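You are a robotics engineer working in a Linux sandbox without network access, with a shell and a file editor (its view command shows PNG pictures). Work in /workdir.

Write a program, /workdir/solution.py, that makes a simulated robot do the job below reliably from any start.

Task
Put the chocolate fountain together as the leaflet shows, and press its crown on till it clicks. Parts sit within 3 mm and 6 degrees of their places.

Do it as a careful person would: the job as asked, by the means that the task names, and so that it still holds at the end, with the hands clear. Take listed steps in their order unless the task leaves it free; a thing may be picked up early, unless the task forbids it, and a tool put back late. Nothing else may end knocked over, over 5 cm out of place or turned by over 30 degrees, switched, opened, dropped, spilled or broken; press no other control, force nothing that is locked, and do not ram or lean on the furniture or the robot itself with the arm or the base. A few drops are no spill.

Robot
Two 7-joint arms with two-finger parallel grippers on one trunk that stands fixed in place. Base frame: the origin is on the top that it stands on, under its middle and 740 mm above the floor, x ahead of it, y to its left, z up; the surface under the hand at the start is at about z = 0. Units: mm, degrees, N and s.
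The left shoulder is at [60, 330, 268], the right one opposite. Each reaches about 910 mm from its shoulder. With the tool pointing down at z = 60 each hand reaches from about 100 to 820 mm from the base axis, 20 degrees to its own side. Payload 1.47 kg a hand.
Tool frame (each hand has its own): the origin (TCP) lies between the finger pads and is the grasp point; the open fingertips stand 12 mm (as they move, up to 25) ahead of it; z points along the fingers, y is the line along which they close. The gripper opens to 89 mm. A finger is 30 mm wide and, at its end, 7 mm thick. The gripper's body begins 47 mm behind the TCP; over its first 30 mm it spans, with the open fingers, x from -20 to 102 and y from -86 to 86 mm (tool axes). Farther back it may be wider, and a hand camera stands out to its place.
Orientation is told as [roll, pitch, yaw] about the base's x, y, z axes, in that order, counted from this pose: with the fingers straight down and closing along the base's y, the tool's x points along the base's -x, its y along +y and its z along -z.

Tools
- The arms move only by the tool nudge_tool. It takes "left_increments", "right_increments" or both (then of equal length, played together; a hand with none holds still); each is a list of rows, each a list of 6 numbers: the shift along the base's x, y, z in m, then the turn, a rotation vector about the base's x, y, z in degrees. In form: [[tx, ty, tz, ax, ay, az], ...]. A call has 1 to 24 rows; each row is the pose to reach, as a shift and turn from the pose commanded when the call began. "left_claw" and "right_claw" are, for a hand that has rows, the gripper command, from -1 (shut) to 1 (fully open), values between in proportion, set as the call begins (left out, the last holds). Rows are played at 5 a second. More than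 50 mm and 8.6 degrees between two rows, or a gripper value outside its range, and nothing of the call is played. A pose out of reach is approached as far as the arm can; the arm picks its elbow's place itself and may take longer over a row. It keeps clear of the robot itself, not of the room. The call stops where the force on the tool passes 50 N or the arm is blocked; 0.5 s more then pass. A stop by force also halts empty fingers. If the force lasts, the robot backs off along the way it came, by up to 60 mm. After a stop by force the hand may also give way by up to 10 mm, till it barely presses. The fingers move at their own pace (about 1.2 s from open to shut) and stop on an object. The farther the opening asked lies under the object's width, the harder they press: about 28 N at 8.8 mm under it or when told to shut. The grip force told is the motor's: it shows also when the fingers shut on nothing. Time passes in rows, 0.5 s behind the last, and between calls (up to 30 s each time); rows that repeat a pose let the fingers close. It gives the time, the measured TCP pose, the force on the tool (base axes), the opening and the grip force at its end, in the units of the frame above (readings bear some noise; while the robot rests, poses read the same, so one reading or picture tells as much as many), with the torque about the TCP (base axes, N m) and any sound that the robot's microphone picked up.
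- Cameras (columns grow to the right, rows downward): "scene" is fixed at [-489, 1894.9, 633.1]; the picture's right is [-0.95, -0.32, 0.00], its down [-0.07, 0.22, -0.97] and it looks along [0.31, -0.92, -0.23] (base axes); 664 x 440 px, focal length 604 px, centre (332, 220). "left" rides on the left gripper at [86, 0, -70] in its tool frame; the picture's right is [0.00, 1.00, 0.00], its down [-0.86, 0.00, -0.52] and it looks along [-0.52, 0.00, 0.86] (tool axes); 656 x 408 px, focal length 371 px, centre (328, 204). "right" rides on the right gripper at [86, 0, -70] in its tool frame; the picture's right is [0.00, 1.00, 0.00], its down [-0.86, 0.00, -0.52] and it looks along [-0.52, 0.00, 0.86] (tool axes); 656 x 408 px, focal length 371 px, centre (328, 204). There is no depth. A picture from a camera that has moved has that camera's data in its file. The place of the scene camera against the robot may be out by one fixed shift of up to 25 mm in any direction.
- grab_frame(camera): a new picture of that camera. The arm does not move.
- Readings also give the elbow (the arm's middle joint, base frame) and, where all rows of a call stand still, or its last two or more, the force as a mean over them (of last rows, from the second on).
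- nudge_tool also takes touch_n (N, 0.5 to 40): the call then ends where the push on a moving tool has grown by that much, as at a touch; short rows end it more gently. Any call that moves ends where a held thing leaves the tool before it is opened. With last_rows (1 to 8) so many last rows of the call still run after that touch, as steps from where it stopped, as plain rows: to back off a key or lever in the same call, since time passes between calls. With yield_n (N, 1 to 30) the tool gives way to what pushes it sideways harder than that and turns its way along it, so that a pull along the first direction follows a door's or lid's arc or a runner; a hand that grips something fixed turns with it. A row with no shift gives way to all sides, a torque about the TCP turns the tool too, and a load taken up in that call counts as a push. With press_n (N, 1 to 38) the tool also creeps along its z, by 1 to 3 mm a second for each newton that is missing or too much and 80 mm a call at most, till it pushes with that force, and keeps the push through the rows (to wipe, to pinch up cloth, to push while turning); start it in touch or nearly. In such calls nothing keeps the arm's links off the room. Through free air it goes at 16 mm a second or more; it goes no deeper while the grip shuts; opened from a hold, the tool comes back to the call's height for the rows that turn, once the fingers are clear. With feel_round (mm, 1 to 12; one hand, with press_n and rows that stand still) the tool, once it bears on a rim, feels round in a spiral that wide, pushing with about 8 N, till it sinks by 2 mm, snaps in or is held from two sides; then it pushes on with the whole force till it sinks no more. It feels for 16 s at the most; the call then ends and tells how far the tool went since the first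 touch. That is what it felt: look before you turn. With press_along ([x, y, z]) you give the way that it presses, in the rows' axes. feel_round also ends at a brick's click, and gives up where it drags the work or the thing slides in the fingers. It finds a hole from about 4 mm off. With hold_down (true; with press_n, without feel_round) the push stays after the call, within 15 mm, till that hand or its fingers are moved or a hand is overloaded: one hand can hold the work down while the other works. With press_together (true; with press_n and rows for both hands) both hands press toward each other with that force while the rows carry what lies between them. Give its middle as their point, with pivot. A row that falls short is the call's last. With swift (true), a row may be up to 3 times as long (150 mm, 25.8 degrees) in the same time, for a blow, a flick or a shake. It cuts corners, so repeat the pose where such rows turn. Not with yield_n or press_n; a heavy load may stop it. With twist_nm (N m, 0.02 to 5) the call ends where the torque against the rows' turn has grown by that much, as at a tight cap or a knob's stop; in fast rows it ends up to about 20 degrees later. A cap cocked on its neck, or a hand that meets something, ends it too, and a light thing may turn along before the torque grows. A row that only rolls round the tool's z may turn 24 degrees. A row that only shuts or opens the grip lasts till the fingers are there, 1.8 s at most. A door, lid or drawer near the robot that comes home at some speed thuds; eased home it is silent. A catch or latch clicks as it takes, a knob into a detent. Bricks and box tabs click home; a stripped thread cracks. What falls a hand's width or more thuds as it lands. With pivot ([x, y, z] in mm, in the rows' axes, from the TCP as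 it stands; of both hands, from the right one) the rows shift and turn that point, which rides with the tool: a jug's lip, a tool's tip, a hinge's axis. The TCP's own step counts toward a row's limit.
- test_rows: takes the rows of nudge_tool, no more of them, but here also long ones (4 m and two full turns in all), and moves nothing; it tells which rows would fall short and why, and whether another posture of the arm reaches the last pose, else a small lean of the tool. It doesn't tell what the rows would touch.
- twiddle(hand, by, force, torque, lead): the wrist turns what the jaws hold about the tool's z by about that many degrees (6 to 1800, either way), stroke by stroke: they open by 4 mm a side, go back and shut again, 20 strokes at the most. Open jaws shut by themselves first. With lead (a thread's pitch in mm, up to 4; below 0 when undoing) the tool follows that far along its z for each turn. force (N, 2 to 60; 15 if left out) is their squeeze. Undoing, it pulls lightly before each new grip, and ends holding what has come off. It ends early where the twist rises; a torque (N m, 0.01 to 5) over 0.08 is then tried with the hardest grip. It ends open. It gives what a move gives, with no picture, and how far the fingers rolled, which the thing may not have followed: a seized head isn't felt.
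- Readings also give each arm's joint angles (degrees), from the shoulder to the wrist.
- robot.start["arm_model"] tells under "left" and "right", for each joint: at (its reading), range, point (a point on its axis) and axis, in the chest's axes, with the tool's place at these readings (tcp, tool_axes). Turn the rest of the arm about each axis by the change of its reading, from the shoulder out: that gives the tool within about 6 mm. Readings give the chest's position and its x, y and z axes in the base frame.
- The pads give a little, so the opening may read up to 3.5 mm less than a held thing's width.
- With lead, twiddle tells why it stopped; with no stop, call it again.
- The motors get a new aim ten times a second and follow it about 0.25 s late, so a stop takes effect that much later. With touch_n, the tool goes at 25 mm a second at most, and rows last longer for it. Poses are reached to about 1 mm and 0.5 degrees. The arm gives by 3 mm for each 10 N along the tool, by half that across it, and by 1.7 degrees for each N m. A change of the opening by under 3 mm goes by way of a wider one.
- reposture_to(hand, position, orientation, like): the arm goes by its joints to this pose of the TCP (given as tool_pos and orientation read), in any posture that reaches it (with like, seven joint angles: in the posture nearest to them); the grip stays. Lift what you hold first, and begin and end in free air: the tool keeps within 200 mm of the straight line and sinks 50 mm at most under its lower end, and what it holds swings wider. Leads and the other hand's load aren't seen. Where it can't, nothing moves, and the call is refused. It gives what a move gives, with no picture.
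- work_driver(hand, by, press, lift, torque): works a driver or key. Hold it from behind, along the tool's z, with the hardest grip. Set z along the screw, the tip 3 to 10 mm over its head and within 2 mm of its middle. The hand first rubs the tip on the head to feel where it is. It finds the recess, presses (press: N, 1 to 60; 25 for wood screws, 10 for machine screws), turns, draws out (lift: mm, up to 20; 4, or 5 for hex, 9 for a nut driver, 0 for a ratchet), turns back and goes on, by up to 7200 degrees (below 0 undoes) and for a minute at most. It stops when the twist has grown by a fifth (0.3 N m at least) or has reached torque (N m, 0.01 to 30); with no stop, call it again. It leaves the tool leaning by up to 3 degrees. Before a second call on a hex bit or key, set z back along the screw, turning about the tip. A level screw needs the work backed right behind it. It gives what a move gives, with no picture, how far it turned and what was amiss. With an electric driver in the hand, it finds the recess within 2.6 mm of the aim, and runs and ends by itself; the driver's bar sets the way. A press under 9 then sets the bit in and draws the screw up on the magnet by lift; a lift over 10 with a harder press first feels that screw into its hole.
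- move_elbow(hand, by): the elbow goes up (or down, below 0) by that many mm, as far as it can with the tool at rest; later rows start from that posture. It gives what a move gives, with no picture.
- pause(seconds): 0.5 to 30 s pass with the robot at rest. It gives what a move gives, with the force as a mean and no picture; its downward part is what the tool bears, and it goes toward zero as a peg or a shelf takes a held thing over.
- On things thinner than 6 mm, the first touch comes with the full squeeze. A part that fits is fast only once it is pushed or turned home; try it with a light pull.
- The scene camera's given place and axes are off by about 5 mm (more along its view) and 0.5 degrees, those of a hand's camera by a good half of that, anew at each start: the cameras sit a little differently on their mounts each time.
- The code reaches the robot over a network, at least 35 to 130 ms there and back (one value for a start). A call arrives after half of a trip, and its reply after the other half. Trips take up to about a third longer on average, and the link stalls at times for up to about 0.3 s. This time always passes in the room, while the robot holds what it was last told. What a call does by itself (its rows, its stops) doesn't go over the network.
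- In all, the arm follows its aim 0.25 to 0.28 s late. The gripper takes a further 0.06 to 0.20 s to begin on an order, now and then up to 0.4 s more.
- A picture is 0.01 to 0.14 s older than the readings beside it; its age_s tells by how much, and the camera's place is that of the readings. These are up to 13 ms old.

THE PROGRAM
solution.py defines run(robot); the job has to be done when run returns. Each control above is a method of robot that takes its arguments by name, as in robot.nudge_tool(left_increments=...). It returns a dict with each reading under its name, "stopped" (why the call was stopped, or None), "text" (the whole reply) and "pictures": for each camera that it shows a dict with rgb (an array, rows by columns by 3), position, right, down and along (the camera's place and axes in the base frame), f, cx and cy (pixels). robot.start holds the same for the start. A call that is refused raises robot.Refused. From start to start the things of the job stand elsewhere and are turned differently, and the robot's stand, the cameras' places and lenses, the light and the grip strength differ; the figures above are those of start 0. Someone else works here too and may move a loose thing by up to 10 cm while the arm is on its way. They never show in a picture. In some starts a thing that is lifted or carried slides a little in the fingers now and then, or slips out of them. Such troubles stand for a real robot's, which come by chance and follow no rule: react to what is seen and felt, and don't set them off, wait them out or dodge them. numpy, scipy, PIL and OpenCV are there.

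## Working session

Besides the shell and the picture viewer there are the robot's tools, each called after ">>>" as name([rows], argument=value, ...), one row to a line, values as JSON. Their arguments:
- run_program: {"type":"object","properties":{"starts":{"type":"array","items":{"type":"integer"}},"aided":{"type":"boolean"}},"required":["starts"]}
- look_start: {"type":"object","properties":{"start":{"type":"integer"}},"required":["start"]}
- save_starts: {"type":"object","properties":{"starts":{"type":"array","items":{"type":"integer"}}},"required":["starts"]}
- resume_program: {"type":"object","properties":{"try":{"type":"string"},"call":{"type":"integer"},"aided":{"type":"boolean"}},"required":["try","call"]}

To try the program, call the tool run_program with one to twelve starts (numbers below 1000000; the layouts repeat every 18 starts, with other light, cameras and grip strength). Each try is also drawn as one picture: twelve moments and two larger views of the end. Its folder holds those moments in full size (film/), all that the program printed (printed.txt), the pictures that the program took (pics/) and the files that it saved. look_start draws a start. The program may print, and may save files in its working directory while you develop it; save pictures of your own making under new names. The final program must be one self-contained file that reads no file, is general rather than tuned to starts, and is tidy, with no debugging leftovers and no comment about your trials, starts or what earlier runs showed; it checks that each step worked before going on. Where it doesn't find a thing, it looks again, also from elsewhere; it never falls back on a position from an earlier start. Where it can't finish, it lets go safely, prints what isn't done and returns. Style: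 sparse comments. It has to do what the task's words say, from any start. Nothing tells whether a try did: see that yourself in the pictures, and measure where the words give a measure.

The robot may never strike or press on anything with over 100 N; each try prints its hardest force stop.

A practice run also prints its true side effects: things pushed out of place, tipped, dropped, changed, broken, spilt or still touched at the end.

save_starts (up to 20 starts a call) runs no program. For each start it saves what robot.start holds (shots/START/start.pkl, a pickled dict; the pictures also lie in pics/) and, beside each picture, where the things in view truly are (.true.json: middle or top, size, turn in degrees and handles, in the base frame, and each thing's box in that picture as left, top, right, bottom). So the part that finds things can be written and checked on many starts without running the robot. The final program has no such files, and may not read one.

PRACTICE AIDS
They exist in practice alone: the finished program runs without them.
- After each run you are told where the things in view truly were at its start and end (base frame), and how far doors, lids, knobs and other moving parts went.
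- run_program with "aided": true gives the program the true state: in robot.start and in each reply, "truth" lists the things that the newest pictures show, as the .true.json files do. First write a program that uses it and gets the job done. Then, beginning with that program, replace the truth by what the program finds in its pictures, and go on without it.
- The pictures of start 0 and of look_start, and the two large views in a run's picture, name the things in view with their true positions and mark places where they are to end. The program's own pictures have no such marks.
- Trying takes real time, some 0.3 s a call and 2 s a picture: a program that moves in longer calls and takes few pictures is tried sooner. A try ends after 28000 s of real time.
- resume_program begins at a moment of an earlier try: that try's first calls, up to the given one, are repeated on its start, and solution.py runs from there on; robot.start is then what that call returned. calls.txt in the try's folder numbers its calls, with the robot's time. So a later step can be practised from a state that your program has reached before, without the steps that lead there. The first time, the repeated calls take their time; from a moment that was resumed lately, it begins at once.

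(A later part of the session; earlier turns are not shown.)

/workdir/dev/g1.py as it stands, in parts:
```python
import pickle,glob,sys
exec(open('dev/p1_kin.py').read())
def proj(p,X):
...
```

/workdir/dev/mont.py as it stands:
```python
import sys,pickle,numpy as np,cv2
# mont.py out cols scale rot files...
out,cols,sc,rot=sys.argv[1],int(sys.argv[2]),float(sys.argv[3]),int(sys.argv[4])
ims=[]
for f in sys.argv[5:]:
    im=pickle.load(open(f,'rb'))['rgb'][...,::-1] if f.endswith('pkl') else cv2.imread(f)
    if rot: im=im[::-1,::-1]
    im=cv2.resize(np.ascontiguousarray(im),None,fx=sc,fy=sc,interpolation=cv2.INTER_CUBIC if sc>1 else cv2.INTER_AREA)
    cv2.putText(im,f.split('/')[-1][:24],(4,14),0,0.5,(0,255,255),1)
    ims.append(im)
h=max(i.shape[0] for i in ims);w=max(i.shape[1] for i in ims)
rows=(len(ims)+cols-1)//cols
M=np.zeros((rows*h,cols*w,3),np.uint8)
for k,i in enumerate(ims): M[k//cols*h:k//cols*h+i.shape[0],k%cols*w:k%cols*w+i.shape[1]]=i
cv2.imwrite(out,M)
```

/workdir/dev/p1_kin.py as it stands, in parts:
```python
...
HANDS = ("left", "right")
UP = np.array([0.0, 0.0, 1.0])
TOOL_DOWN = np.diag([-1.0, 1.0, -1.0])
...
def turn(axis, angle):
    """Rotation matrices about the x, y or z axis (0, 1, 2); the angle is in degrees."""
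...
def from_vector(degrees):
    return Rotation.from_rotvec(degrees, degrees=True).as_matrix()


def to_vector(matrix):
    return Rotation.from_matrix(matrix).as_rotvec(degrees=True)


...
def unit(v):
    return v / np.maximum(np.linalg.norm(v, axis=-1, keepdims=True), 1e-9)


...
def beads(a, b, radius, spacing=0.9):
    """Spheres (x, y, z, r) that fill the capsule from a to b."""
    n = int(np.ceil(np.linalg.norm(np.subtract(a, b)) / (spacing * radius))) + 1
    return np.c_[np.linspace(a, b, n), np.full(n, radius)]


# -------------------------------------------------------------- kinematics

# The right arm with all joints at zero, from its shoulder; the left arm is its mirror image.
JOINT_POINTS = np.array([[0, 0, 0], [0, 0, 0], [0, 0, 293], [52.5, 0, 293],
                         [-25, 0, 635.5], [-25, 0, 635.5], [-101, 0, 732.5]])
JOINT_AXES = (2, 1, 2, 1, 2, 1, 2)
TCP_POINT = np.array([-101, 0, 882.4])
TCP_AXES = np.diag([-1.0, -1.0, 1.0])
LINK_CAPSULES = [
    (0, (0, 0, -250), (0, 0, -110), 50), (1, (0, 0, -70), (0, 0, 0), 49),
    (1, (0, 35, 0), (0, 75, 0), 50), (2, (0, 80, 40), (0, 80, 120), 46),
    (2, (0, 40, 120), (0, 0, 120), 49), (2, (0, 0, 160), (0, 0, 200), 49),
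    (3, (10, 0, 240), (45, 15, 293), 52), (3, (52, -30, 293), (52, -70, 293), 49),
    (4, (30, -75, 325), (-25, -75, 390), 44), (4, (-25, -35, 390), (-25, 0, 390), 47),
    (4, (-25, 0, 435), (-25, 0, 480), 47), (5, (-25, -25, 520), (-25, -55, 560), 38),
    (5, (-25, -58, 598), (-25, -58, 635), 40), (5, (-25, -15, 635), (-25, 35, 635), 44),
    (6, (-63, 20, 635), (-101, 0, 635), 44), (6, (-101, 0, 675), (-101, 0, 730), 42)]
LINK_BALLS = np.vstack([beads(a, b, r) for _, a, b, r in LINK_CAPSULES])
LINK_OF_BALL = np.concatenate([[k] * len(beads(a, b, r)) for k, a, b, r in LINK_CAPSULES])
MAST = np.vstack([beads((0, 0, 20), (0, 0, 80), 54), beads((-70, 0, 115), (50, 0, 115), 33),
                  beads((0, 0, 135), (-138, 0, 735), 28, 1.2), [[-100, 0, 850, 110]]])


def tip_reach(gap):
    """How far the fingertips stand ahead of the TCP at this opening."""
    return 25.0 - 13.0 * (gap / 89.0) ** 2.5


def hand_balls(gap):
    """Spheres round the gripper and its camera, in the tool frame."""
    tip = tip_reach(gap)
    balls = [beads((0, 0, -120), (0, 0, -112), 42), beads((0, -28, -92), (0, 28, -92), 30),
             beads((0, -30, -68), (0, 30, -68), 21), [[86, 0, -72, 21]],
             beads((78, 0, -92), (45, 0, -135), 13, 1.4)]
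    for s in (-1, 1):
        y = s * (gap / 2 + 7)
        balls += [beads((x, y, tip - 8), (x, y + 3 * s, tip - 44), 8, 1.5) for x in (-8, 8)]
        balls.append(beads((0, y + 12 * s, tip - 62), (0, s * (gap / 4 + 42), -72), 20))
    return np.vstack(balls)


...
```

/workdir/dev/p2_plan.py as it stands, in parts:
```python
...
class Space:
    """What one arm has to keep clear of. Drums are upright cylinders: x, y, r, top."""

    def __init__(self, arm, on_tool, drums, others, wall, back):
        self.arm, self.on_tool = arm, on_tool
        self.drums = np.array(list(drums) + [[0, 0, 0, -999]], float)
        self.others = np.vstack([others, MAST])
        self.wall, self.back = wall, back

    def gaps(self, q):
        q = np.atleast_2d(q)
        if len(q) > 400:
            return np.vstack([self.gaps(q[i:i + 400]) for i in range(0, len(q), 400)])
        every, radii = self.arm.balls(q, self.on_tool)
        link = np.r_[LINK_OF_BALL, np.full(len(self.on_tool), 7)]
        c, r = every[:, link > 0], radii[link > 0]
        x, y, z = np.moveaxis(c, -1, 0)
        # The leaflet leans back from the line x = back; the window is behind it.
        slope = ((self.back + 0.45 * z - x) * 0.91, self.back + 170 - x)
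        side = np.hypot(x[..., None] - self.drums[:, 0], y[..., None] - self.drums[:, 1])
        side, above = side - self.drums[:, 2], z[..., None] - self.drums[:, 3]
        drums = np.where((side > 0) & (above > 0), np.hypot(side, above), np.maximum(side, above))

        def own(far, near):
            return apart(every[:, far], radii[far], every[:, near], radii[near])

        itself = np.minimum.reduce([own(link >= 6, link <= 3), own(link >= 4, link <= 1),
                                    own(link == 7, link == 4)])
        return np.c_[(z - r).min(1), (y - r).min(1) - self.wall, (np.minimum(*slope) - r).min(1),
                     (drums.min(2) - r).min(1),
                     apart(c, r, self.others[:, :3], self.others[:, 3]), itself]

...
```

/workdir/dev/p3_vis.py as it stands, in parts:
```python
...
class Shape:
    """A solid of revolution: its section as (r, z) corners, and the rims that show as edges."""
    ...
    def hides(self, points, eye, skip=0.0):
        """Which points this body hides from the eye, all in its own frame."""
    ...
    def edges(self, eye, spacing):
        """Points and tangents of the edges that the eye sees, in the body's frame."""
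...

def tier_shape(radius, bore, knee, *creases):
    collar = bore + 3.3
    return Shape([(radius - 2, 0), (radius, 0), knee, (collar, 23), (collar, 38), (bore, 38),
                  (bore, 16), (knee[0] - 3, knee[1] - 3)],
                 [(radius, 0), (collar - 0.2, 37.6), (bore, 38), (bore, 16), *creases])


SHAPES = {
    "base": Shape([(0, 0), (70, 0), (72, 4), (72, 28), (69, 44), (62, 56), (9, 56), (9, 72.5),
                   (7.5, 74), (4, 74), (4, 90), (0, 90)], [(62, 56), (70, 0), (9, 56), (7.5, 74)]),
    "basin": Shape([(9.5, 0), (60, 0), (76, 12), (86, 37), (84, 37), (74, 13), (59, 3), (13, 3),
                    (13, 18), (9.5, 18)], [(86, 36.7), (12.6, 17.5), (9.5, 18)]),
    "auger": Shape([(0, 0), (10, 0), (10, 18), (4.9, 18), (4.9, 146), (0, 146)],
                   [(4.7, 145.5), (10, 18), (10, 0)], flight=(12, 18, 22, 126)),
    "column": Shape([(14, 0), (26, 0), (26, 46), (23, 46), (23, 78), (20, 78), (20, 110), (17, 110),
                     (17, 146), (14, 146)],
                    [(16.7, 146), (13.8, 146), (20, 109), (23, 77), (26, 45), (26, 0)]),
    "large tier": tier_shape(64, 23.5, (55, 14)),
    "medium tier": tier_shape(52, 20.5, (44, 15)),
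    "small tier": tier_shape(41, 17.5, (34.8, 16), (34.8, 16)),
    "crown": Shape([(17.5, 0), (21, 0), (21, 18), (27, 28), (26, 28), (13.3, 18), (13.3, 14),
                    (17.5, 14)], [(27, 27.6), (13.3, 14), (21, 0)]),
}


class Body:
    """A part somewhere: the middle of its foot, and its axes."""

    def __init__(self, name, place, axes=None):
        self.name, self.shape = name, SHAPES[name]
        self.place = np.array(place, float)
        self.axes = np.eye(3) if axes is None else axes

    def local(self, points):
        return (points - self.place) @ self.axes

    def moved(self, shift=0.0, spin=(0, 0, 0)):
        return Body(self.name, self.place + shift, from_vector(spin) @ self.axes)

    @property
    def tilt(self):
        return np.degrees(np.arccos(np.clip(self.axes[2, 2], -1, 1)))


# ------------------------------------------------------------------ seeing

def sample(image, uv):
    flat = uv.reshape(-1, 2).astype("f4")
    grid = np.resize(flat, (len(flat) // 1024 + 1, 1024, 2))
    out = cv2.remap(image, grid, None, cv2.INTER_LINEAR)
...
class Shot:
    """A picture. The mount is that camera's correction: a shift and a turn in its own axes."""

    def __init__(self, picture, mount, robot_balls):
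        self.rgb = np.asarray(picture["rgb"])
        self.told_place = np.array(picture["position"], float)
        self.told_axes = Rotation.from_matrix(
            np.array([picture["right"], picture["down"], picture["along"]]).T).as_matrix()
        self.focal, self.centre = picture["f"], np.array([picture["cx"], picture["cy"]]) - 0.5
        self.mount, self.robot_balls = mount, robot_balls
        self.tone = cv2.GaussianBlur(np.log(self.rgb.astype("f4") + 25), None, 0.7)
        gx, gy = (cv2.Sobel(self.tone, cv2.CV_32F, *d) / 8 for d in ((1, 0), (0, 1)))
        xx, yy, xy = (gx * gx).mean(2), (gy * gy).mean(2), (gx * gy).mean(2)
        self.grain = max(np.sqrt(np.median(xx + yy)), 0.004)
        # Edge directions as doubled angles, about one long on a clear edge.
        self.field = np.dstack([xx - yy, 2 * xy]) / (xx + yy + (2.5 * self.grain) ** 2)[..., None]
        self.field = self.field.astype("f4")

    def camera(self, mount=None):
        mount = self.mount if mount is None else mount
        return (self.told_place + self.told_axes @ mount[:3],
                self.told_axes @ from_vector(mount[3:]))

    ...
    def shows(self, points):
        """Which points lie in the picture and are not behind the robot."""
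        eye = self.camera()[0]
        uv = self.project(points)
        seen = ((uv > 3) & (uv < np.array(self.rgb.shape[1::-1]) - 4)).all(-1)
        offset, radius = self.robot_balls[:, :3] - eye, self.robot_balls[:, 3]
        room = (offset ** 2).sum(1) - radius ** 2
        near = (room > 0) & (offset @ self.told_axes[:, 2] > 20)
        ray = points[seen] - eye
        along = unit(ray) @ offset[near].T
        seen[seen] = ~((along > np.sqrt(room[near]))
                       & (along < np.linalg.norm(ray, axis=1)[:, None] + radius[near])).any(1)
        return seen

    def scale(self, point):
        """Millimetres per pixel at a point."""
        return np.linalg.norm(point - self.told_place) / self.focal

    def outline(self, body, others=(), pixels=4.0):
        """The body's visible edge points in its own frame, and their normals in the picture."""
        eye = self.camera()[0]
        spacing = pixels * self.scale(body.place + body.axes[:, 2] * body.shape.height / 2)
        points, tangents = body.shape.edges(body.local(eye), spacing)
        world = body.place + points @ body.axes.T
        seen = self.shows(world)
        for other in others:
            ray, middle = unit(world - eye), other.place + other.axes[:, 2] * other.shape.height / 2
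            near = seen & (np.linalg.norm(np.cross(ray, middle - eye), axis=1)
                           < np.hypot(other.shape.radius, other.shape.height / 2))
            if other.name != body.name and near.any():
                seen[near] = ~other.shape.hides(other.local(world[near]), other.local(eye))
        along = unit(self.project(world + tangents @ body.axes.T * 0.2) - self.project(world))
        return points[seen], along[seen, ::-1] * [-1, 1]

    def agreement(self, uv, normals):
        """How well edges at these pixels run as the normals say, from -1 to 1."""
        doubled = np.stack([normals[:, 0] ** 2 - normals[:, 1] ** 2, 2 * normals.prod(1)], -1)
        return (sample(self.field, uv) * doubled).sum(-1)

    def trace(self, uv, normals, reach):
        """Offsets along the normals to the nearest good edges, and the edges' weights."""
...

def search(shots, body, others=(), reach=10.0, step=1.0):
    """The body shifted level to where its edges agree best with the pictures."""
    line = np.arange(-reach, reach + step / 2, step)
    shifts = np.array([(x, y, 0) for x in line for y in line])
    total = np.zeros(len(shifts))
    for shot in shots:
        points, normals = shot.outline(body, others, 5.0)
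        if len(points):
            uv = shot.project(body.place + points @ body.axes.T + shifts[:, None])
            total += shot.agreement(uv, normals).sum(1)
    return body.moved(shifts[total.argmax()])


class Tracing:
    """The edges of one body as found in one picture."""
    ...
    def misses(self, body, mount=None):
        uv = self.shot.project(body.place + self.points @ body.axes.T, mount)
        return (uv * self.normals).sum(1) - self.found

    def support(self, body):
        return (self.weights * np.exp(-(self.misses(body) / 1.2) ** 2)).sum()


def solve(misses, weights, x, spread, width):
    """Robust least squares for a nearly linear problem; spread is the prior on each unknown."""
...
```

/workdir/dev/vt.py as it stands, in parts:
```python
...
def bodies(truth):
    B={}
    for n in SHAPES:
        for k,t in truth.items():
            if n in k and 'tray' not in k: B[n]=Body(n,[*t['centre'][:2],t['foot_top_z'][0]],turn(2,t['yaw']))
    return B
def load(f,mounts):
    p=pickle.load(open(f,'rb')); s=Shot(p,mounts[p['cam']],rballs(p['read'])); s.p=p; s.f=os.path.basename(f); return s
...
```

```bash
cd /workdir; python - <<'EOF'
s=open('dev/p3_vis.py').read()
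a=s.index('def tier_shape'); b=s.index('class Body')
s=s[:a]+'''def tier_shape(radius, bore, knee, *creases):
    collar = bore + 3
    return Shape([(radius - 2, 0), (radius, 0), knee, (collar, 23), (collar, 38), (bore, 38),
                  (bore, 16), (knee[0] - 3, knee[1] - 3)],
                 [(radius, 0), (collar - 0.1, 37.8), (bore, 38), (bore, 16), *creases])


SHAPES = {
    "base": Shape([(0, 0), (70, 0), (72, 4), (72, 28), (69, 44), (62, 56), (9, 56), (9, 72.5),
                   (7.5, 74), (4, 74), (4, 90), (0, 90)], [(62, 56), (70, 0), (9, 56), (7.5, 74)]),
    "basin": Shape([(9.5, 0), (60, 0), (76, 12), (86, 37), (84, 37), (74, 13), (59, 3), (13, 3),
                    (13, 18), (9.5, 18)], [(86, 37), (12.6, 18), (9.5, 18)]),
    "auger": Shape([(0, 0), (10, 0), (10, 18), (4.9, 18), (4.9, 146), (0, 146)],
                   [(4.7, 145.5), (10, 18), (10, 0)], flight=(12, 18, 22, 126)),
    "column": Shape([(14, 0), (26, 0), (26, 46), (23, 46), (23, 78), (20, 78), (20, 110), (17, 110),
                     (17, 146), (14, 146)],
                    [(16.6, 146), (14, 146), (20, 109), (23, 77), (26, 45), (26, 0)]),
    "large tier": tier_shape(64, 23.5, (55, 14)),
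    "medium tier": tier_shape(52, 20.5, (44, 15)),
    "small tier": tier_shape(41, 17.5, (34.8, 16), (34.8, 16)),
    "crown": Shape([(17.5, 0), (21, 0), (21, 18), (27, 28), (26, 28), (13.5, 14), (13.5, 10),
                    (17.5, 10)], [(27, 27.6), (13.5, 13.5), (21.3, 0)]),
}


'''+s[b:]
open('dev/p3_vis.py','w').write(s)
EOF
cat > dev/t4.py <<'EOF'
exec(open('dev/vt.py').read())
M,BB=pickle.load(open('dev/cal6.pkl','rb'))
S=[load(f,M) for f in sorted(glob.glob('runs/006_start10/0*.pkl'))[8:49]]
B0=bodies(S[0].p['truth']); B={n:Body(n,*v) for n,v in BB.items()}
names=list(B)
E=np.zeros(4)
def project(self,points,mount=None):
    eye,axes=self.camera(mount); p=(points-eye)@axes; u=p[...,:2]/np.maximum(p[...,2:],1e-3)
    e=E/100
    return self.centre+E[2:]+self.focal*u*(1+e[0]+e[1]*np.minimum((u**2).sum(-1,keepdims=True),1.5))
Shot.project=project
for free in ([0,0,0,0],[1,0,0,0],[0,1,0,0],[1,1,0,0],[1,1,1,1]):
  E[:]=0
  for zf in (1e-3,1):
    Bc=dict(B)
    def unpack(x): 
        E[:]=x[12:16]
        return {h:x[6*i:6*i+6] for i,h in enumerate(HANDS)},{n:Bc[n].moved(x[17+3*i:20+3*i],(0,0,x[16]*10 if n=='auger' else 0)) for i,n in enumerate(names)}
    for it,reach in enumerate((3,2,1.5)):
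        T=[(n,Tracing(s,Bc[n],Bc.values(),reach)) for s in S for n in names if s.shows((Bc[n].place+[0,0,20])[None]).all() and s.scale(Bc[n].place)<1.1]
        def res(x):
            m,b=unpack(x)
            return np.concatenate([t.misses(b[n],m[t.shot.p['cam']]) for n,t in T])
        x=solve(res,np.concatenate([t.weights for n,t in T]),np.r_[M['left'],M['right'],E,np.zeros(1+3*len(names))],np.r_[[3,3,3,.5,.5,.5]*2,np.array(free)*3+1e-3,10,[10,10,zf]*8],reach/3)
        m,b=unpack(x);Bc.update(b)
        for h in HANDS: M[h][:]=m[h]
    print(free,zf,E,M,round(sum(t.support(Bc[n]) for n,t in T)/sum(len(t.points) for n,t in T),4))
    if zf==1: print('     ',[(n[:4],(Bc[n].place-B0[n].place).round(1).tolist()) for n in names])
EOF
time python dev/t4.py
```

```text
[0, 0, 0, 0] 0.001 [ 0.  0.  0. -0.] {'left': array([ 3.49,  0.7 , -0.64,  0.07,  0.09, -0.28]), 'right': array([ 0.48, -1.67,  3.41, -0.53,  0.09,  0.07])} 0.5502
[0, 0, 0, 0] 1 [-0.  0.  0.  0.] {'left': array([ 3.55,  0.5 , -0.14,  0.09,  0.05, -0.33]), 'right': array([ 0.66, -1.84,  4.51, -0.4 ,  0.02, -0.  ])} 0.5851
      [('base', [-0.0, -0.5, -1.7]), ('basi', [0.6, 0.7, -0.3]), ('auge', [0.6, -0.2, -0.6]), ('colu', [0.5, 0.0, -0.4]), ('larg', [-0.4, -0.3, -1.6]), ('medi', [-0.2, -1.2, -1.2]), ('smal', [-0.4, -0.0, -1.0]), ('crow', [-0.3, -0.4, -1.7])]
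[1, 0, 0, 0] 0.001 [ 0.05  0.    0.   -0.  ] {'left': array([ 3.5 ,  0.7 , -0.76,  0.07,  0.09, -0.28]), 'right': array([ 0.51, -1.71,  3.37, -0.53,  0.08,  0.06])} 0.5492
[1, 0, 0, 0] 1 [-0.07  0.    0.    0.  ] {'left': array([ 3.52,  0.51,  0.02,  0.1 ,  0.06, -0.33]), 'right': array([ 0.65, -1.83,  4.64, -0.4 ,  0.02, -0.  ])} 0.5848
      [('base', [0.0, -0.5, -1.7]), ('basi', [0.6, 0.7, -0.3]), ('auge', [0.6, -0.2, -0.6]), ('colu', [0.5, 0.0, -0.4]), ('larg', [-0.4, -0.3, -1.6]), ('medi', [-0.2, -1.2, -1.3]), ('smal', [-0.4, -0.0, -1.0]), ('crow', [-0.3, -0.4, -1.7])]
[0, 1, 0, 0] 0.001 [-0.    0.69  0.    0.  ] {'left': array([ 3.65,  0.53, -0.86,  0.03,  0.04, -0.31]), 'right': array([ 0.66, -1.67,  3.18, -0.52,  0.03,  0.05])} 0.5505
[0, 1, 0, 0] 1 [-0.    0.48  0.    0.  ] {'left': array([ 3.72,  0.4 , -0.32,  0.06,  0.01, -0.36]), 'right': array([ 0.79, -1.78,  4.29, -0.39, -0.02, -0.01])} 0.5869
      [('base', [-0.0, -0.5, -1.7]), ('basi', [0.6, 0.8, -0.2]), ('auge', [0.6, -0.2, -0.5]), ('colu', [0.5, 0.0, -0.4]), ('larg', [-0.4, -0.3, -1.6]), ('medi', [-0.1, -1.2, -1.3]), ('smal', [-0.3, -0.0, -1.0]), ('crow', [-0.3, -0.4, -1.7])]
[1, 1, 0, 0] 0.001 [-0.13  0.68  0.   -0.  ] {'left': array([ 3.6 ,  0.57, -0.62,  0.04,  0.06, -0.3 ]), 'right': array([ 0.64, -1.66,  3.41, -0.52,  0.04,  0.05])} 0.5505
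[1, 1, 0, 0] 1 [-0.16  0.48  0.    0.  ] {'left': array([ 3.68,  0.42,  0.07,  0.07,  0.02, -0.36]), 'right': array([ 0.79, -1.78,  4.61, -0.38, -0.02, -0.01])} 0.5871
      [('base', [-0.0, -0.5, -1.6]), ('basi', [0.6, 0.8, -0.2]), ('auge', [0.6, -0.2, -0.6]), ('colu', [0.5, 0.1, -0.4]), ('larg', [-0.4, -0.3, -1.6]), ('medi', [-0.2, -1.2, -1.3]), ('smal', [-0.3, -0.0, -1.0]), ('crow', [-0.3, -0.4, -1.7])]
[1, 1, 1, 1] 0.001 [-0.14  0.56  0.61 -0.41] {'left': array([ 3.61,  0.58, -0.54,  0.1 ,  0.14, -0.31]), 'right': array([ 0.74, -1.66,  3.47, -0.46,  0.1 ,  0.05])} 0.5507
[1, 1, 1, 1] 1 [-0.11  0.26  1.16  0.73] {'left': array([ 3.64,  0.58,  0.02,  0.01,  0.2 , -0.36]), 'right': array([ 0.96, -1.72,  4.57, -0.47,  0.1 , -0.02])} 0.5872
      [('base', [0.0, -0.5, -1.7]), ('basi', [0.6, 0.8, -0.4]), ('auge', [0.6, -0.3, -0.7]), ('colu', [0.5, 0.1, -0.4]), ('larg', [-0.5, -0.3, -1.6]), ('medi', [-0.2, -1.2, -1.3]), ('smal', [-0.4, -0.0, -1.0]), ('crow', [-0.3, -0.4, -1.7])]
real	0m17.250s
user	0m20.665s
sys	0m0.325s
```

```bash
cd /workdir; cat > dev/t5.py <<'EOF'
exec(open('dev/vt.py').read())
for f in sorted(glob.glob('runs/009_start2/0*.pkl'))[3:51:3]:
    p=pickle.load(open(f,'rb')); h=p['cam']
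    if h=='scene': continue
    rd=p['read'];P=np.array(rd[h+'_tool_pos']);R=Rotation.from_euler('xyz',rd[h+'_orientation'],degrees=True).as_matrix()@TOOL_DOWN
    A=np.array([p['right'],p['down'],p['along']]).T
    print(f[-14:],R.T@(np.array(p['position'])-P),(R.T@A).round(4)[:,2],(R.T@A).round(4)[:,0],p.get('age_s'),[k for k in p if k not in('rgb','truth','read')][-3:])
print(p['position'],p['right'])
EOF
python dev/t5.py; R=runs/009_start2; python dev/mont.py pics/a.png 2 1.45 1 runs/007_start2/008_above.pkl runs/008_start2/005_above.pkl  $(ls $R/*above.pkl | sed -n 3p) $R/051_end.pkl
```

```text
/004_large.pkl [ 84.82   0.67 -69.28] [-0.52 -0.    0.86] [-0.  1.  0.] 0.025 ['cy', 'age_s', 'cam']
2/007_held.pkl [ 84.55   0.67 -69.02] [-0.52 -0.    0.86] [0. 1. 0.] 0.04 ['cy', 'age_s', 'cam']
t2/010_mid.pkl [ 84.72   0.57 -68.91] [-0.52 -0.    0.86] [-0.  1.  0.] 0.044 ['cy', 'age_s', 'cam']
t2/016_pre.pkl [ 84.83   0.58 -69.25] [-0.52 -0.    0.86] [-0.  1. -0.] 0.028 ['cy', 'age_s', 'cam']
/019_above.pkl [ 84.8    0.65 -69.06] [-0.52 -0.    0.86] [-0.  1.  0.] 0.025 ['cy', 'age_s', 'cam']
2/022_felt.pkl [ 84.93   0.57 -69.04] [-0.52 -0.    0.86] [0. 1. 0.] 0.03 ['cy', 'age_s', 'cam']
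t2/028_pre.pkl [ 84.86   0.65 -69.19] [-0.52 -0.    0.86] [-0.  1.  0.] 0.038 ['cy', 'age_s', 'cam']
/031_above.pkl [ 84.81   0.53 -68.83] [-0.52 -0.    0.86] [0. 1. 0.] 0.037 ['cy', 'age_s', 'cam']
2/034_felt.pkl [ 84.84   0.59 -68.85] [-0.52 -0.    0.86] [-0.  1.  0.] 0.03 ['cy', 'age_s', 'cam']
t2/040_pre.pkl [ 85.94   0.77 -68.3 ] [-0.52 -0.    0.86] [-0.  1.  0.] 0.053 ['cy', 'age_s', 'cam']
/043_above.pkl [ 85.99   0.52 -68.3 ] [-0.52 -0.    0.86] [0. 1. 0.] 0.051 ['cy', 'age_s', 'cam']
/046_press.pkl [ 85.89   0.72 -68.3 ] [-0.52 -0.    0.86] [0. 1. 0.] 0.045 ['cy', 'age_s', 'cam']
/049_press.pkl [ 85.81   0.39 -68.2 ] [-0.52  0.    0.86] [0. 1. 0.] 0.056 ['cy', 'age_s', 'cam']
[217.   97.9 264.9] [ 0.97  0.26 -0.  ]
```

View /workdir/pics/a.png

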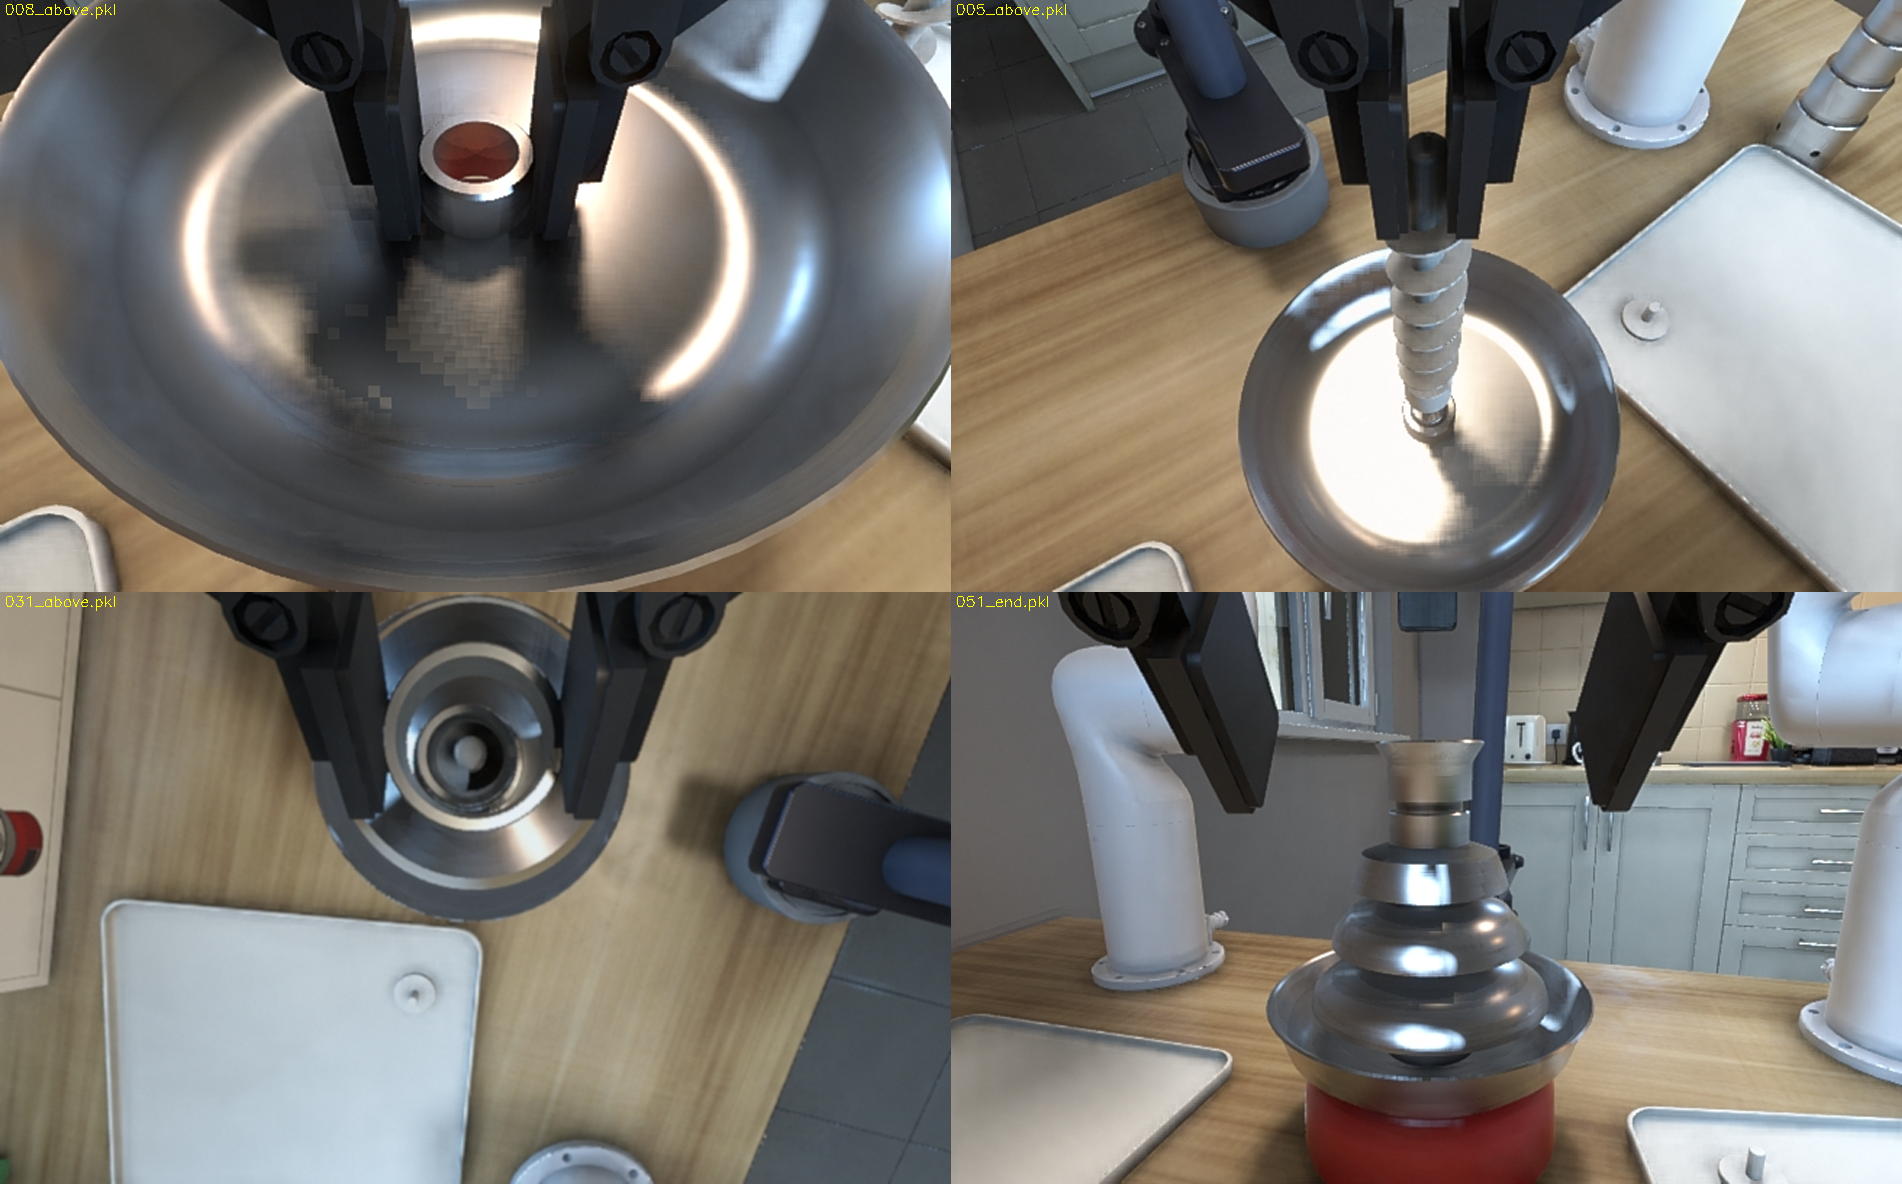

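```bash
cd /workdir; cat > dev/t5.py <<'EOF'
exec(open('dev/vt.py').read())
N=np.array([[0,1,0],[-.8556,0,-.5176],[-.5176,0,.8556]]).T
for run in ('006_start10','007_start2','009_start2'):
  for hh in HANDS:
    rows=[];rr=[];W=[];WR=[]
    for f in sorted(glob.glob(f'runs/{run}/0*.pkl')):
        p=pickle.load(open(f,'rb')); h=p['cam']
        if h!=hh: continue
        rd=p['read'];P=np.array(rd[h+'_tool_pos']);R=Rotation.from_euler('xyz',rd[h+'_orientation'],degrees=True).as_matrix()@TOOL_DOWN
        A=np.array([p['right'],p['down'],p['along']]).T
        rows.append((np.c_[R,np.eye(3)],np.array(p['position'])-P)); rr.append((np.c_[R,np.eye(3)],to_vector(A@(R@N).T)))
    if len(rows)<5: continue
    for nm,rs in (('pos',rows),('rot',rr)):
        J=np.vstack([r[0] for r in rs]);y=np.concatenate([r[1] for r in rs])
        x=np.linalg.lstsq(J,y,rcond=1e-3)[0]; print(run,hh,nm,len(rs),x.round(3).tolist(),'rms',(J@x-y).std().round(3))
for s in range(8):
    d=pickle.load(open(f'shots/{s}/start.pkl','rb'))
    for h in HANDS:
        p=d['pictures'][h];P=np.array(d[h+'_tool_pos']);R=Rotation.from_euler('xyz',d[h+'_orientation'],degrees=True).as_matrix()@TOOL_DOWN
        A=np.array([p['right'],p['down'],p['along']]).T
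        print(s,h,np.array(p['position'])-P-R@[86,0,-70],to_vector(A@(R@N).T),p['f'])
EOF
python dev/t5.py
```

```text
006_start10 left pos 25 [86.167, -0.055, -69.92, 1.094, 0.208, -0.259] rms 0.209
006_start10 left rot 25 [-0.004, 0.065, 0.028, 0.002, 0.089, 0.118] rms 0.047
006_start10 right pos 26 [86.224, -0.064, -70.194, -0.196, -0.643, -1.803] rms 0.23
006_start10 right rot 26 [-0.007, 0.045, -0.018, 0.017, 0.071, 0.088] rms 0.046
007_start2 left pos 16 [86.154, 0.063, -59.715, 0.1, 1.088, 9.922] rms 0.173
007_start2 left rot 16 [-0.001, 0.033, 10.039, -0.052, 0.031, 10.073] rms 0.021
007_start2 right pos 10 [86.503, 0.046, -70.178, 0.34, -0.312, -1.752] rms 0.099
007_start2 right rot 10 [-0.121, 0.185, -0.028, 0.068, 0.185, -0.072] rms 0.046
009_start2 right pos 44 [86.213, 0.13, -70.016, 0.495, -0.23, -1.717] rms 0.152
009_start2 right rot 44 [-0.014, 0.094, -0.014, -0.088, 0.033, 0.028] rms 0.033
0 left [-0.1  1.3 -0.5] [0.05 0.02 0.01] 370.8
0 right [ 0.22 -0.15 -1.75] [0.05 0.03 0.05] 370.8
1 left [-1.18  0.55 -0.25] [-0.03  0.03 -0.06] 370.8
1 right [ 0.1  0.1 -1.4] [-0.07  0.04 -0.02] 370.8
2 left [ 0.   1.  -0.6] [-0.01  0.05  0.08] 370.8
2 right [ 0.4 -0.2 -1.7] [-0.02  0.07  0.08] 370.8
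3 left [ 0.4 -0.5 -0.4] [ 0.04  0.07 -0.  ] 370.8
3 right [-0.8 -0.3 -1.2] [0.04 0.07 0.01] 370.8
4 left [ 0.2 -0.7 -0.1] [-0.    0.14  0.06] 370.8
4 right [-0.3  0.2 -1.2] [-0.01  0.11  0.05] 370.8
5 left [-0.7 -0.6 -0.3] [-0.02  0.01  0.12] 370.8
5 right [-0.7   0.45 -1.6 ] [ 0.03 -0.03  0.03] 370.8
6 left [-0.9 -0.6 -0.3] [-0.06 -0.02  0.15] 370.8
6 right [-0.9  0.6 -1.3] [-0.04  0.    0.16] 370.8
7 left [-0.6  0.7 -0.5] [-0.04  0.    0.03] 370.8
7 right [ 0.1  0.1 -1.3] [-0.02  0.03  0.03] 370.8
```

```bash
cd /workdir; cat > dev/t4.py <<'EOF'
exec(open('dev/vt.py').read())
N=np.array([[0,1,0],[-.8556,0,-.5176],[-.5176,0,.8556]]).T
for variant in ('told+shift','reading','readpos'):
  M,BB=pickle.load(open('dev/cal6.pkl','rb'))
  S=[load(f,M) for f in sorted(glob.glob('runs/006_start10/0*.pkl'))[8:49]]
  for s in S:
    h=s.p['cam'];rd=s.p['read'];P=np.array(rd[h+'_tool_pos']);R=Rotation.from_euler('xyz',rd[h+'_orientation'],degrees=True).as_matrix()@TOOL_DOWN
    if variant=='told+shift': s.told_place=s.told_place-{'left':[1.094,.208,-.259],'right':[-.196,-.643,-1.803]}[h]
    else: s.told_place=P+R@[86.2,0,-70]
    if variant=='reading': s.told_axes=Rotation.from_matrix(R@N).as_matrix()
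  B0=bodies(S[0].p['truth']); B={n:Body(n,*v) for n,v in BB.items()}
  names=list(B)
  for zf in (1e-3,1):
    Bc=dict(B)
    def unpack(x): 
        return {h:x[6*i:6*i+6] for i,h in enumerate(HANDS)},{n:Bc[n].moved(x[13+3*i:16+3*i],(0,0,x[12]*10 if n=='auger' else 0)) for i,n in enumerate(names)}
    for it,reach in enumerate((4,3,2,1.5)):
        T=[(n,Tracing(s,Bc[n],Bc.values(),reach)) for s in S for n in names if s.shows((Bc[n].place+[0,0,20])[None]).all() and s.scale(Bc[n].place)<1.1]
        def res(x):
            m,b=unpack(x)
            return np.concatenate([t.misses(b[n],m[t.shot.p['cam']]) for n,t in T])
        x=solve(res,np.concatenate([t.weights for n,t in T]),np.r_[M['left'],M['right'],np.zeros(1+3*len(names))],np.r_[[3,3,3,.5,.5,.5]*2,10,[10,10,zf]*8],reach/3)
        m,b=unpack(x);Bc.update(b)
        for h in HANDS: M[h][:]=m[h]
    print(variant,zf,M,round(sum(t.support(Bc[n]) for n,t in T)/sum(len(t.points) for n,t in T),4))
    print('     ',[(n[:4],(Bc[n].place-B0[n].place).round(1).tolist()) for n in names])
    if variant=='readpos' and zf<1: pickle.dump((M,{n:(b.place,b.axes) for n,b in Bc.items()}),open('dev/cal6b.pkl','wb'))
EOF
time python dev/t4.py
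```

```text
told+shift 0.001 {'left': array([ 3.11,  0.63, -0.32,  0.1 ,  0.15, -0.37]), 'right': array([ 0.07, -1.66,  4.99, -0.27,  0.2 , -0.06])} 0.5897
      [('base', [-0.4, -0.4, -0.0]), ('basi', [-0.5, 0.5, 0.0]), ('auge', [-0.5, -0.4, -0.0]), ('colu', [-0.3, 0.1, 0.0]), ('larg', [-0.2, 0.4, -0.0]), ('medi', [-0.1, -0.5, 0.0]), ('smal', [-0.3, 0.6, 0.0]), ('crow', [0.1, 0.2, -0.0])]
told+shift 1 {'left': array([ 3.18,  0.44, -0.36,  0.03,  0.13, -0.39]), 'right': array([ 0.25, -1.56,  4.72, -0.29,  0.15, -0.05])} 0.6004
      [('base', [-0.5, -0.3, -0.4]), ('basi', [-0.5, 0.6, 0.3]), ('auge', [-0.5, -0.4, -0.0]), ('colu', [-0.3, 0.1, 0.5]), ('larg', [-0.2, 0.3, 0.0]), ('medi', [0.0, -0.5, 0.3]), ('smal', [-0.2, 0.6, 0.6]), ('crow', [-0.0, 0.3, -0.2])]
reading 0.001 {'left': array([ 3.32,  0.17, -0.07,  0.08,  0.16, -0.38]), 'right': array([-0.13, -1.53,  4.75, -0.21,  0.27, -0.16])} 0.6209
      [('base', [-0.1, -0.5, -0.0]), ('basi', [-0.1, 0.3, -0.0]), ('auge', [-0.1, -0.2, -0.0]), ('colu', [-0.0, 0.1, 0.0]), ('larg', [-0.0, 0.3, 0.0]), ('medi', [0.3, -0.6, -0.0]), ('smal', [-0.1, 0.4, 0.0]), ('crow', [0.1, 0.5, -0.0])]
reading 1 {'left': array([ 3.34,  0.12, -0.01,  0.07,  0.16, -0.37]), 'right': array([-0.08, -1.4 ,  4.7 , -0.19,  0.26, -0.16])} 0.6288
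      [('base', [-0.3, -0.5, -0.8]), ('basi', [-0.1, 0.3, 0.1]), ('auge', [-0.1, -0.3, -0.6]), ('colu', [-0.0, 0.1, 0.1]), ('larg', [-0.0, 0.3, 0.0]), ('medi', [0.3, -0.6, 0.0]), ('smal', [-0.0, 0.4, 0.2]), ('crow', [0.1, 0.5, -0.4])]
readpos 0.001 {'left': array([ 3.26,  0.43, -0.12,  0.07,  0.11, -0.38]), 'right': array([-0.12, -1.54,  4.9 , -0.25,  0.23, -0.11])} 0.59
      [('base', [-0.3, -0.3, -0.0]), ('basi', [-0.5, 0.4, 0.0]), ('auge', [-0.4, -0.4, -0.0]), ('colu', [-0.3, 0.1, 0.0]), ('larg', [-0.2, 0.3, -0.0]), ('medi', [-0.0, -0.6, -0.0]), ('smal', [-0.3, 0.4, 0.0]), ('crow', [0.1, 0.7, -0.0])]
readpos 1 {'left': array([ 3.29,  0.35, -0.17,  0.02,  0.1 , -0.39]), 'right': array([ 0.03, -1.45,  4.78, -0.24,  0.18, -0.11])} 0.6
      [('base', [-0.5, -0.3, -0.5]), ('basi', [-0.5, 0.5, 0.3]), ('auge', [-0.4, -0.5, -0.1]), ('colu', [-0.3, 0.1, 0.4]), ('larg', [-0.2, 0.3, -0.1]), ('medi', [0.0, -0.6, 0.1]), ('smal', [-0.2, 0.4, 0.3]), ('crow', [-0.0, 0.6, -0.5])]
real	0m15.491s
user	0m18.110s
sys	0m0.655s
```

```bash
cd /workdir; python - <<'EOF'
s=open('dev/p1_kin.py').read()
s=s.replace('''    return np.c_[np.linspace(a, b, n), np.full(n, radius)]

''','''    return np.c_[np.linspace(a, b, n), np.full(n, radius)]


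class Pose:
    """A place and axes. A part's pose bears its name; its place is the middle of its foot."""

    def __init__(self, place, axes=None, name=None):
        self.place = np.array(place, float)
        self.axes = np.eye(3) if axes is None else axes
        self.name = name

    def __matmul__(self, other):
        return Pose(self.point(other.place), self.axes @ other.axes, other.name)

    def inverse(self):
        return Pose(-self.place @ self.axes, self.axes.T)

    def point(self, local):
        return self.place + local @ self.axes.T

    def local(self, points):
        return (points - self.place) @ self.axes

    def moved(self, shift=0.0, spin=(0, 0, 0), pivot=0.0):
        """Shifted, and turned about the point that lies pivot mm up its axis."""
        rotation, lever = from_vector(spin), self.axes[:, 2] * pivot
        return Pose(self.place + shift + lever - rotation @ lever, rotation @ self.axes, self.name)

    def at(self, height):
        return self.place + self.axes[:, 2] * height

    @property
    def shape(self):
        return SHAPES[self.name]

    @property
    def middle(self):
        return self.at(self.shape.height / 2)

    @property
    def tilt(self):
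        return np.degrees(np.arccos(np.clip(self.axes[2, 2], -1, 1)))

''')
s=s.replace('''             beads((0, -30, -68), (0, 30, -68), 21), [[86, 0, -72, 21]],
             beads((78, 0, -92), (45, 0, -135), 13, 1.4)]''','''             beads((0, -30, -68), (0, 30, -68), 21), beads((88, 0, -84), (98, 0, -84), 23),
             beads((65, 0, -100), (45, 0, -108), 12, 2), beads((-42, 0, -90), (-42, 0, -108), 17, 2)]''')
open('dev/p1_kin.py','w').write(s)

s=open('dev/p2_plan.py').read()
s=s.replace('''    """What one arm has to keep clear of. Drums are upright cylinders: x, y, r, top."""

    def __init__(self, arm, on_tool, drums, others, wall, back):
        self.arm, self.on_tool = arm, on_tool
        self.drums = np.array(list(drums) + [[0, 0, 0, -999]], float)
''','''    """What one arm has to keep clear of. Drums are upright cylinders: x, y, r, top, and 1 for
    those that the hand itself may come close to."""

    def __init__(self, arm, on_tool, drums, others, wall, back):
        self.arm, self.on_tool = arm, on_tool
        self.drums = np.array(list(drums) + [[0, 0, 0, -999, 0]], float)
''')
s=s.replace('''np.maximum(side, above))

''','''np.maximum(side, above))
        drums += 999 * np.outer(link[link > 0] == 7, self.drums[:, 4])

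''')
open('dev/p2_plan.py','w').write(s)

s=open('dev/p3_vis.py').read()
a=s.index('class Body'); b=s.index('# ------------------------------------------------------------------ seeing')
s=s[:a]+'''def cover(part):
    """Spheres that hold the part."""
    radius, height = part.shape.radius, part.shape.height
    if radius < 30:
        ends = min(radius / 2, height / 3)
        return beads(part.at(ends), part.at(height - ends), radius + 2)
    a = np.linspace(0, 2 * np.pi, int(radius / 6), endpoint=False)
    ring = np.c_[np.cos(a), np.sin(a), 0 * a] * (radius - 17) + UP * 17
    return np.c_[part.point(np.vstack([ring, UP * 20])), np.full(len(a) + 1, 21)]


def drums(part):
    """Upright cylinders (x, y, r, top) that hold the part."""
    x, y, z = part.place
    if part.tilt > 8:
        return [(x, y, r, z + r) for x, y, z, r in cover(part)]
    if part.name == "base":
        return [(x, y, 72, z + 56), (x, y, 10, z + 90)]
    return [(x, y, part.shape.radius, z + part.shape.height)]


'''+s[b:]
s=s.replace('''# ------------------------------------------------------------------ seeing
''','''# ------------------------------------------------------------------ seeing

CAMERA = Pose((86, 0, -70), turn(1, -31.1) @ turn(2, 90))

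''')
a=s.index('    def __init__(self, picture, mount'); b=s.index('        self.focal, self.centre')
s=s[:a]+'''    def __init__(self, picture, tool, mount, robot_balls):
        self.rgb = np.asarray(picture["rgb"])
        self.tool, self.nominal = tool, tool @ CAMERA
'''+s[b:]
s=s.replace('''        return (self.told_place + self.told_axes @ mount[:3],
                self.told_axes @ from_vector(mount[3:]))''','''        return self.nominal.point(mount[:3]), self.nominal.axes @ from_vector(mount[3:])''')
s=s.replace('self.told_axes[:, 2]','self.nominal.axes[:, 2]').replace('self.told_place','self.nominal.place')
a=s.index('    def outline('); b=s.index('    def agreement')
s=s[:a]+'''    def outline(self, part, others=(), pixels=4.0):
        """The part's visible edge points in its own frame, and their normals in the picture."""
        eye = self.camera()[0]
        points, tangents = part.shape.edges(part.local(eye), pixels * self.scale(part.middle))
        world = part.point(points)
        seen = self.shows(world)
        for other in others:
            near = seen & (np.linalg.norm(np.cross(unit(world - eye), other.middle - eye), axis=1)
                           < np.hypot(other.shape.radius, other.shape.height / 2))
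            if other.name != part.name and near.any():
                seen[near] = ~other.shape.hides(other.local(world[near]), other.local(eye))
        along = unit(self.project(part.point(points + 0.2 * tangents)) - self.project(world))
        return points[seen], along[seen, ::-1] * [-1, 1]

'''+s[b:]
a=s.index('def search(')
s=s[:a]+'''def grid(*spans):
    """All twists (shift, turn) on a grid; a span is a direction, a reach and a step."""
    twists = np.zeros((1, 6))
    for direction, reach, step in spans:
        line = np.arange(-int(reach / step), int(reach / step) + 1)[:, None] * step * direction
        twists = (twists[:, None] + line).reshape(-1, 6)
    return twists


def level_grid(reach, step):
    return grid((np.eye(6)[0], reach, step), (np.eye(6)[1], reach, step))


def search(shots, part, others, twists, pivot=0.0, any_phase=False):
    """The part moved by the twist that makes its edges agree best with the pictures."""
    spins = from_vector(twists[:, 3:]).transpose(0, 2, 1)
    best = -np.inf, part
    for phase in range(0, 360, 30) if any_phase and part.shape.flight else (0,):
        trial, total = part.moved(spin=part.axes[:, 2] * phase), np.zeros(len(twists))
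        for shot in shots:
            points, normals = shot.outline(trial, others, 6.0)
            lever = trial.point(points) - trial.at(pivot)
            for i in range(0, len(twists) if len(points) else 0, 2000):
                world = lever @ spins[i:i + 2000] + (trial.at(pivot) + twists[i:i + 2000, None, :3])
                total[i:i + 2000] += shot.agreement(shot.project(world), normals).sum(1)
        if total.max() > best[0]:
            twist = twists[total.argmax()]
            best = total.max(), trial.moved(twist[:3], twist[3:], pivot)
    return best[1]


class Tracing:
    """The edges of one part as found in one picture."""

    def __init__(self, shot, part, others, reach):
        self.shot = shot
        self.points, self.normals = shot.outline(part, others)
        uv = shot.project(part.point(self.points))
        offset, self.weights = (shot.trace(uv, self.normals, reach) if len(uv)
                                else (np.zeros(0), np.zeros(0)))
        self.found = (uv * self.normals).sum(1) + offset

    def misses(self, part, mount=None):
        return (self.shot.project(part.point(self.points), mount) * self.normals).sum(1) - self.found

    def support(self, part):
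        return (self.weights * np.exp(-(self.misses(part) / 1.2) ** 2)).sum()


def solve(misses, weights, x, width):
    """Robust least squares for a nearly linear problem whose unknowns are of size one."""
    miss = misses(x)
    slope = np.stack([(misses(x + 0.02 * e) - miss) / 0.02 for e in np.eye(len(x))], 1)
    step = np.zeros(len(x))
    for k in np.geomspace(3, 1, 10):
        # Neighbouring edge points err alike, so each counts as if it were two pixels unsure.
        w = weights / (1 + ((miss + slope @ step) / (k * width)) ** 2) / 4
        step = -np.linalg.solve(slope.T @ (slope * w[:, None]) + np.eye(len(x)),
                                slope.T @ (w * miss) + x)
    return x + step


def freedom(part, across=10.0, up=0.0, tilt=0.0):
    """The twists by which a part's pose is unsure."""
    rows = np.vstack([np.diag([across, across, up, 0, 0, 0]), np.c_[np.zeros((3, 3)), part.axes.T]
                      * [[tilt], [tilt], [20.0 if part.shape.flight else 0.0]]])
    return rows[rows.any(1)]


def fit(shots, part, others, twists, reaches=(3.0, 2.0, 1.5)):
    """Fits a part to pictures. Returns it, the share of its edges found, and their count."""
    def shifted(x):
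        return part.moved(*np.split(x @ twists, 2), part.shape.height / 2)

    def misses(x):
        trial = shifted(x)
        return np.concatenate([t.misses(trial) for t in tracings])

    x = np.zeros(len(twists))
    for reach in reaches:
        tracings = [Tracing(shot, shifted(x), others, reach) for shot in shots]
        count = sum(len(t.points) for t in tracings)
        if count < 12:
            return part, 0.0, count
        x = solve(misses, np.concatenate([t.weights for t in tracings]), x, reach / 3)
    return shifted(x), sum(t.support(shifted(x)) for t in tracings) / count, count


class Sighting:
    """Pictures of a part that stood still."""

    def __init__(self, part, shots, others):
        self.part, self.shots, self.others, self.tracings = part, shots, list(others), []


MOUNT_SPREAD = np.array([3.0, 3.0, 4.0, 0.4, 0.4, 0.4])


def calibrate(mount, sightings, reaches):
    """Fits a camera's mount, in place, together with the parts that it has sighted."""
    fresh = [s for s in sightings if not s.tracings]
    for reach in reaches:
        for s in fresh:
            s.tracings = [Tracing(shot, s.part, s.others, reach) for shot in s.shots]
        twists = [freedom(s.part, up=0.5 if s.part.name == "base" else 3.0) for s in sightings]
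        cuts = np.cumsum([6] + [len(t) for t in twists])

        def unpack(x):
            own, *rest = np.split(x, cuts[:-1])
            return own * MOUNT_SPREAD, [s.part.moved(*np.split(v @ t, 2))
                                        for s, t, v in zip(sightings, twists, rest)]

        def misses(x):
            trial, parts = unpack(x)
            return np.concatenate([t.misses(part, trial)
                                   for s, part in zip(sightings, parts) for t in s.tracings])

        weights = np.concatenate([t.weights for s in sightings for t in s.tracings])
        x = solve(misses, weights, np.r_[mount / MOUNT_SPREAD, np.zeros(cuts[-1] - 6)], reach / 3)
        mount[:], parts = unpack(x)
        for s, part in zip(sightings, parts):
            s.part = part
'''
open('dev/p3_vis.py','w').write(s)
EOF
python - <<'EOF'
exec(open('/workdir/dev/p1_kin.py').read());print(turn(1,-31.1)@turn(2,90))
import pickle
d=pickle.load(open('/workdir/shots/0/start.pkl','rb'));p=d['pictures']['left'];print(p['right'],p['down'],p['along'])
EOF
```

```text
[[ 5.24312372e-17 -8.56267085e-01 -5.16533329e-01]
 [ 1.00000000e+00  6.12323400e-17  0.00000000e+00]
 [ 3.16285444e-17 -5.16533329e-01  8.56267085e-01]]
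[-1.e-04  1.e+00  8.e-04] [ 8.558e-01 -3.000e-04  5.173e-01] [ 5.173e-01  8.000e-04 -8.558e-01]
```

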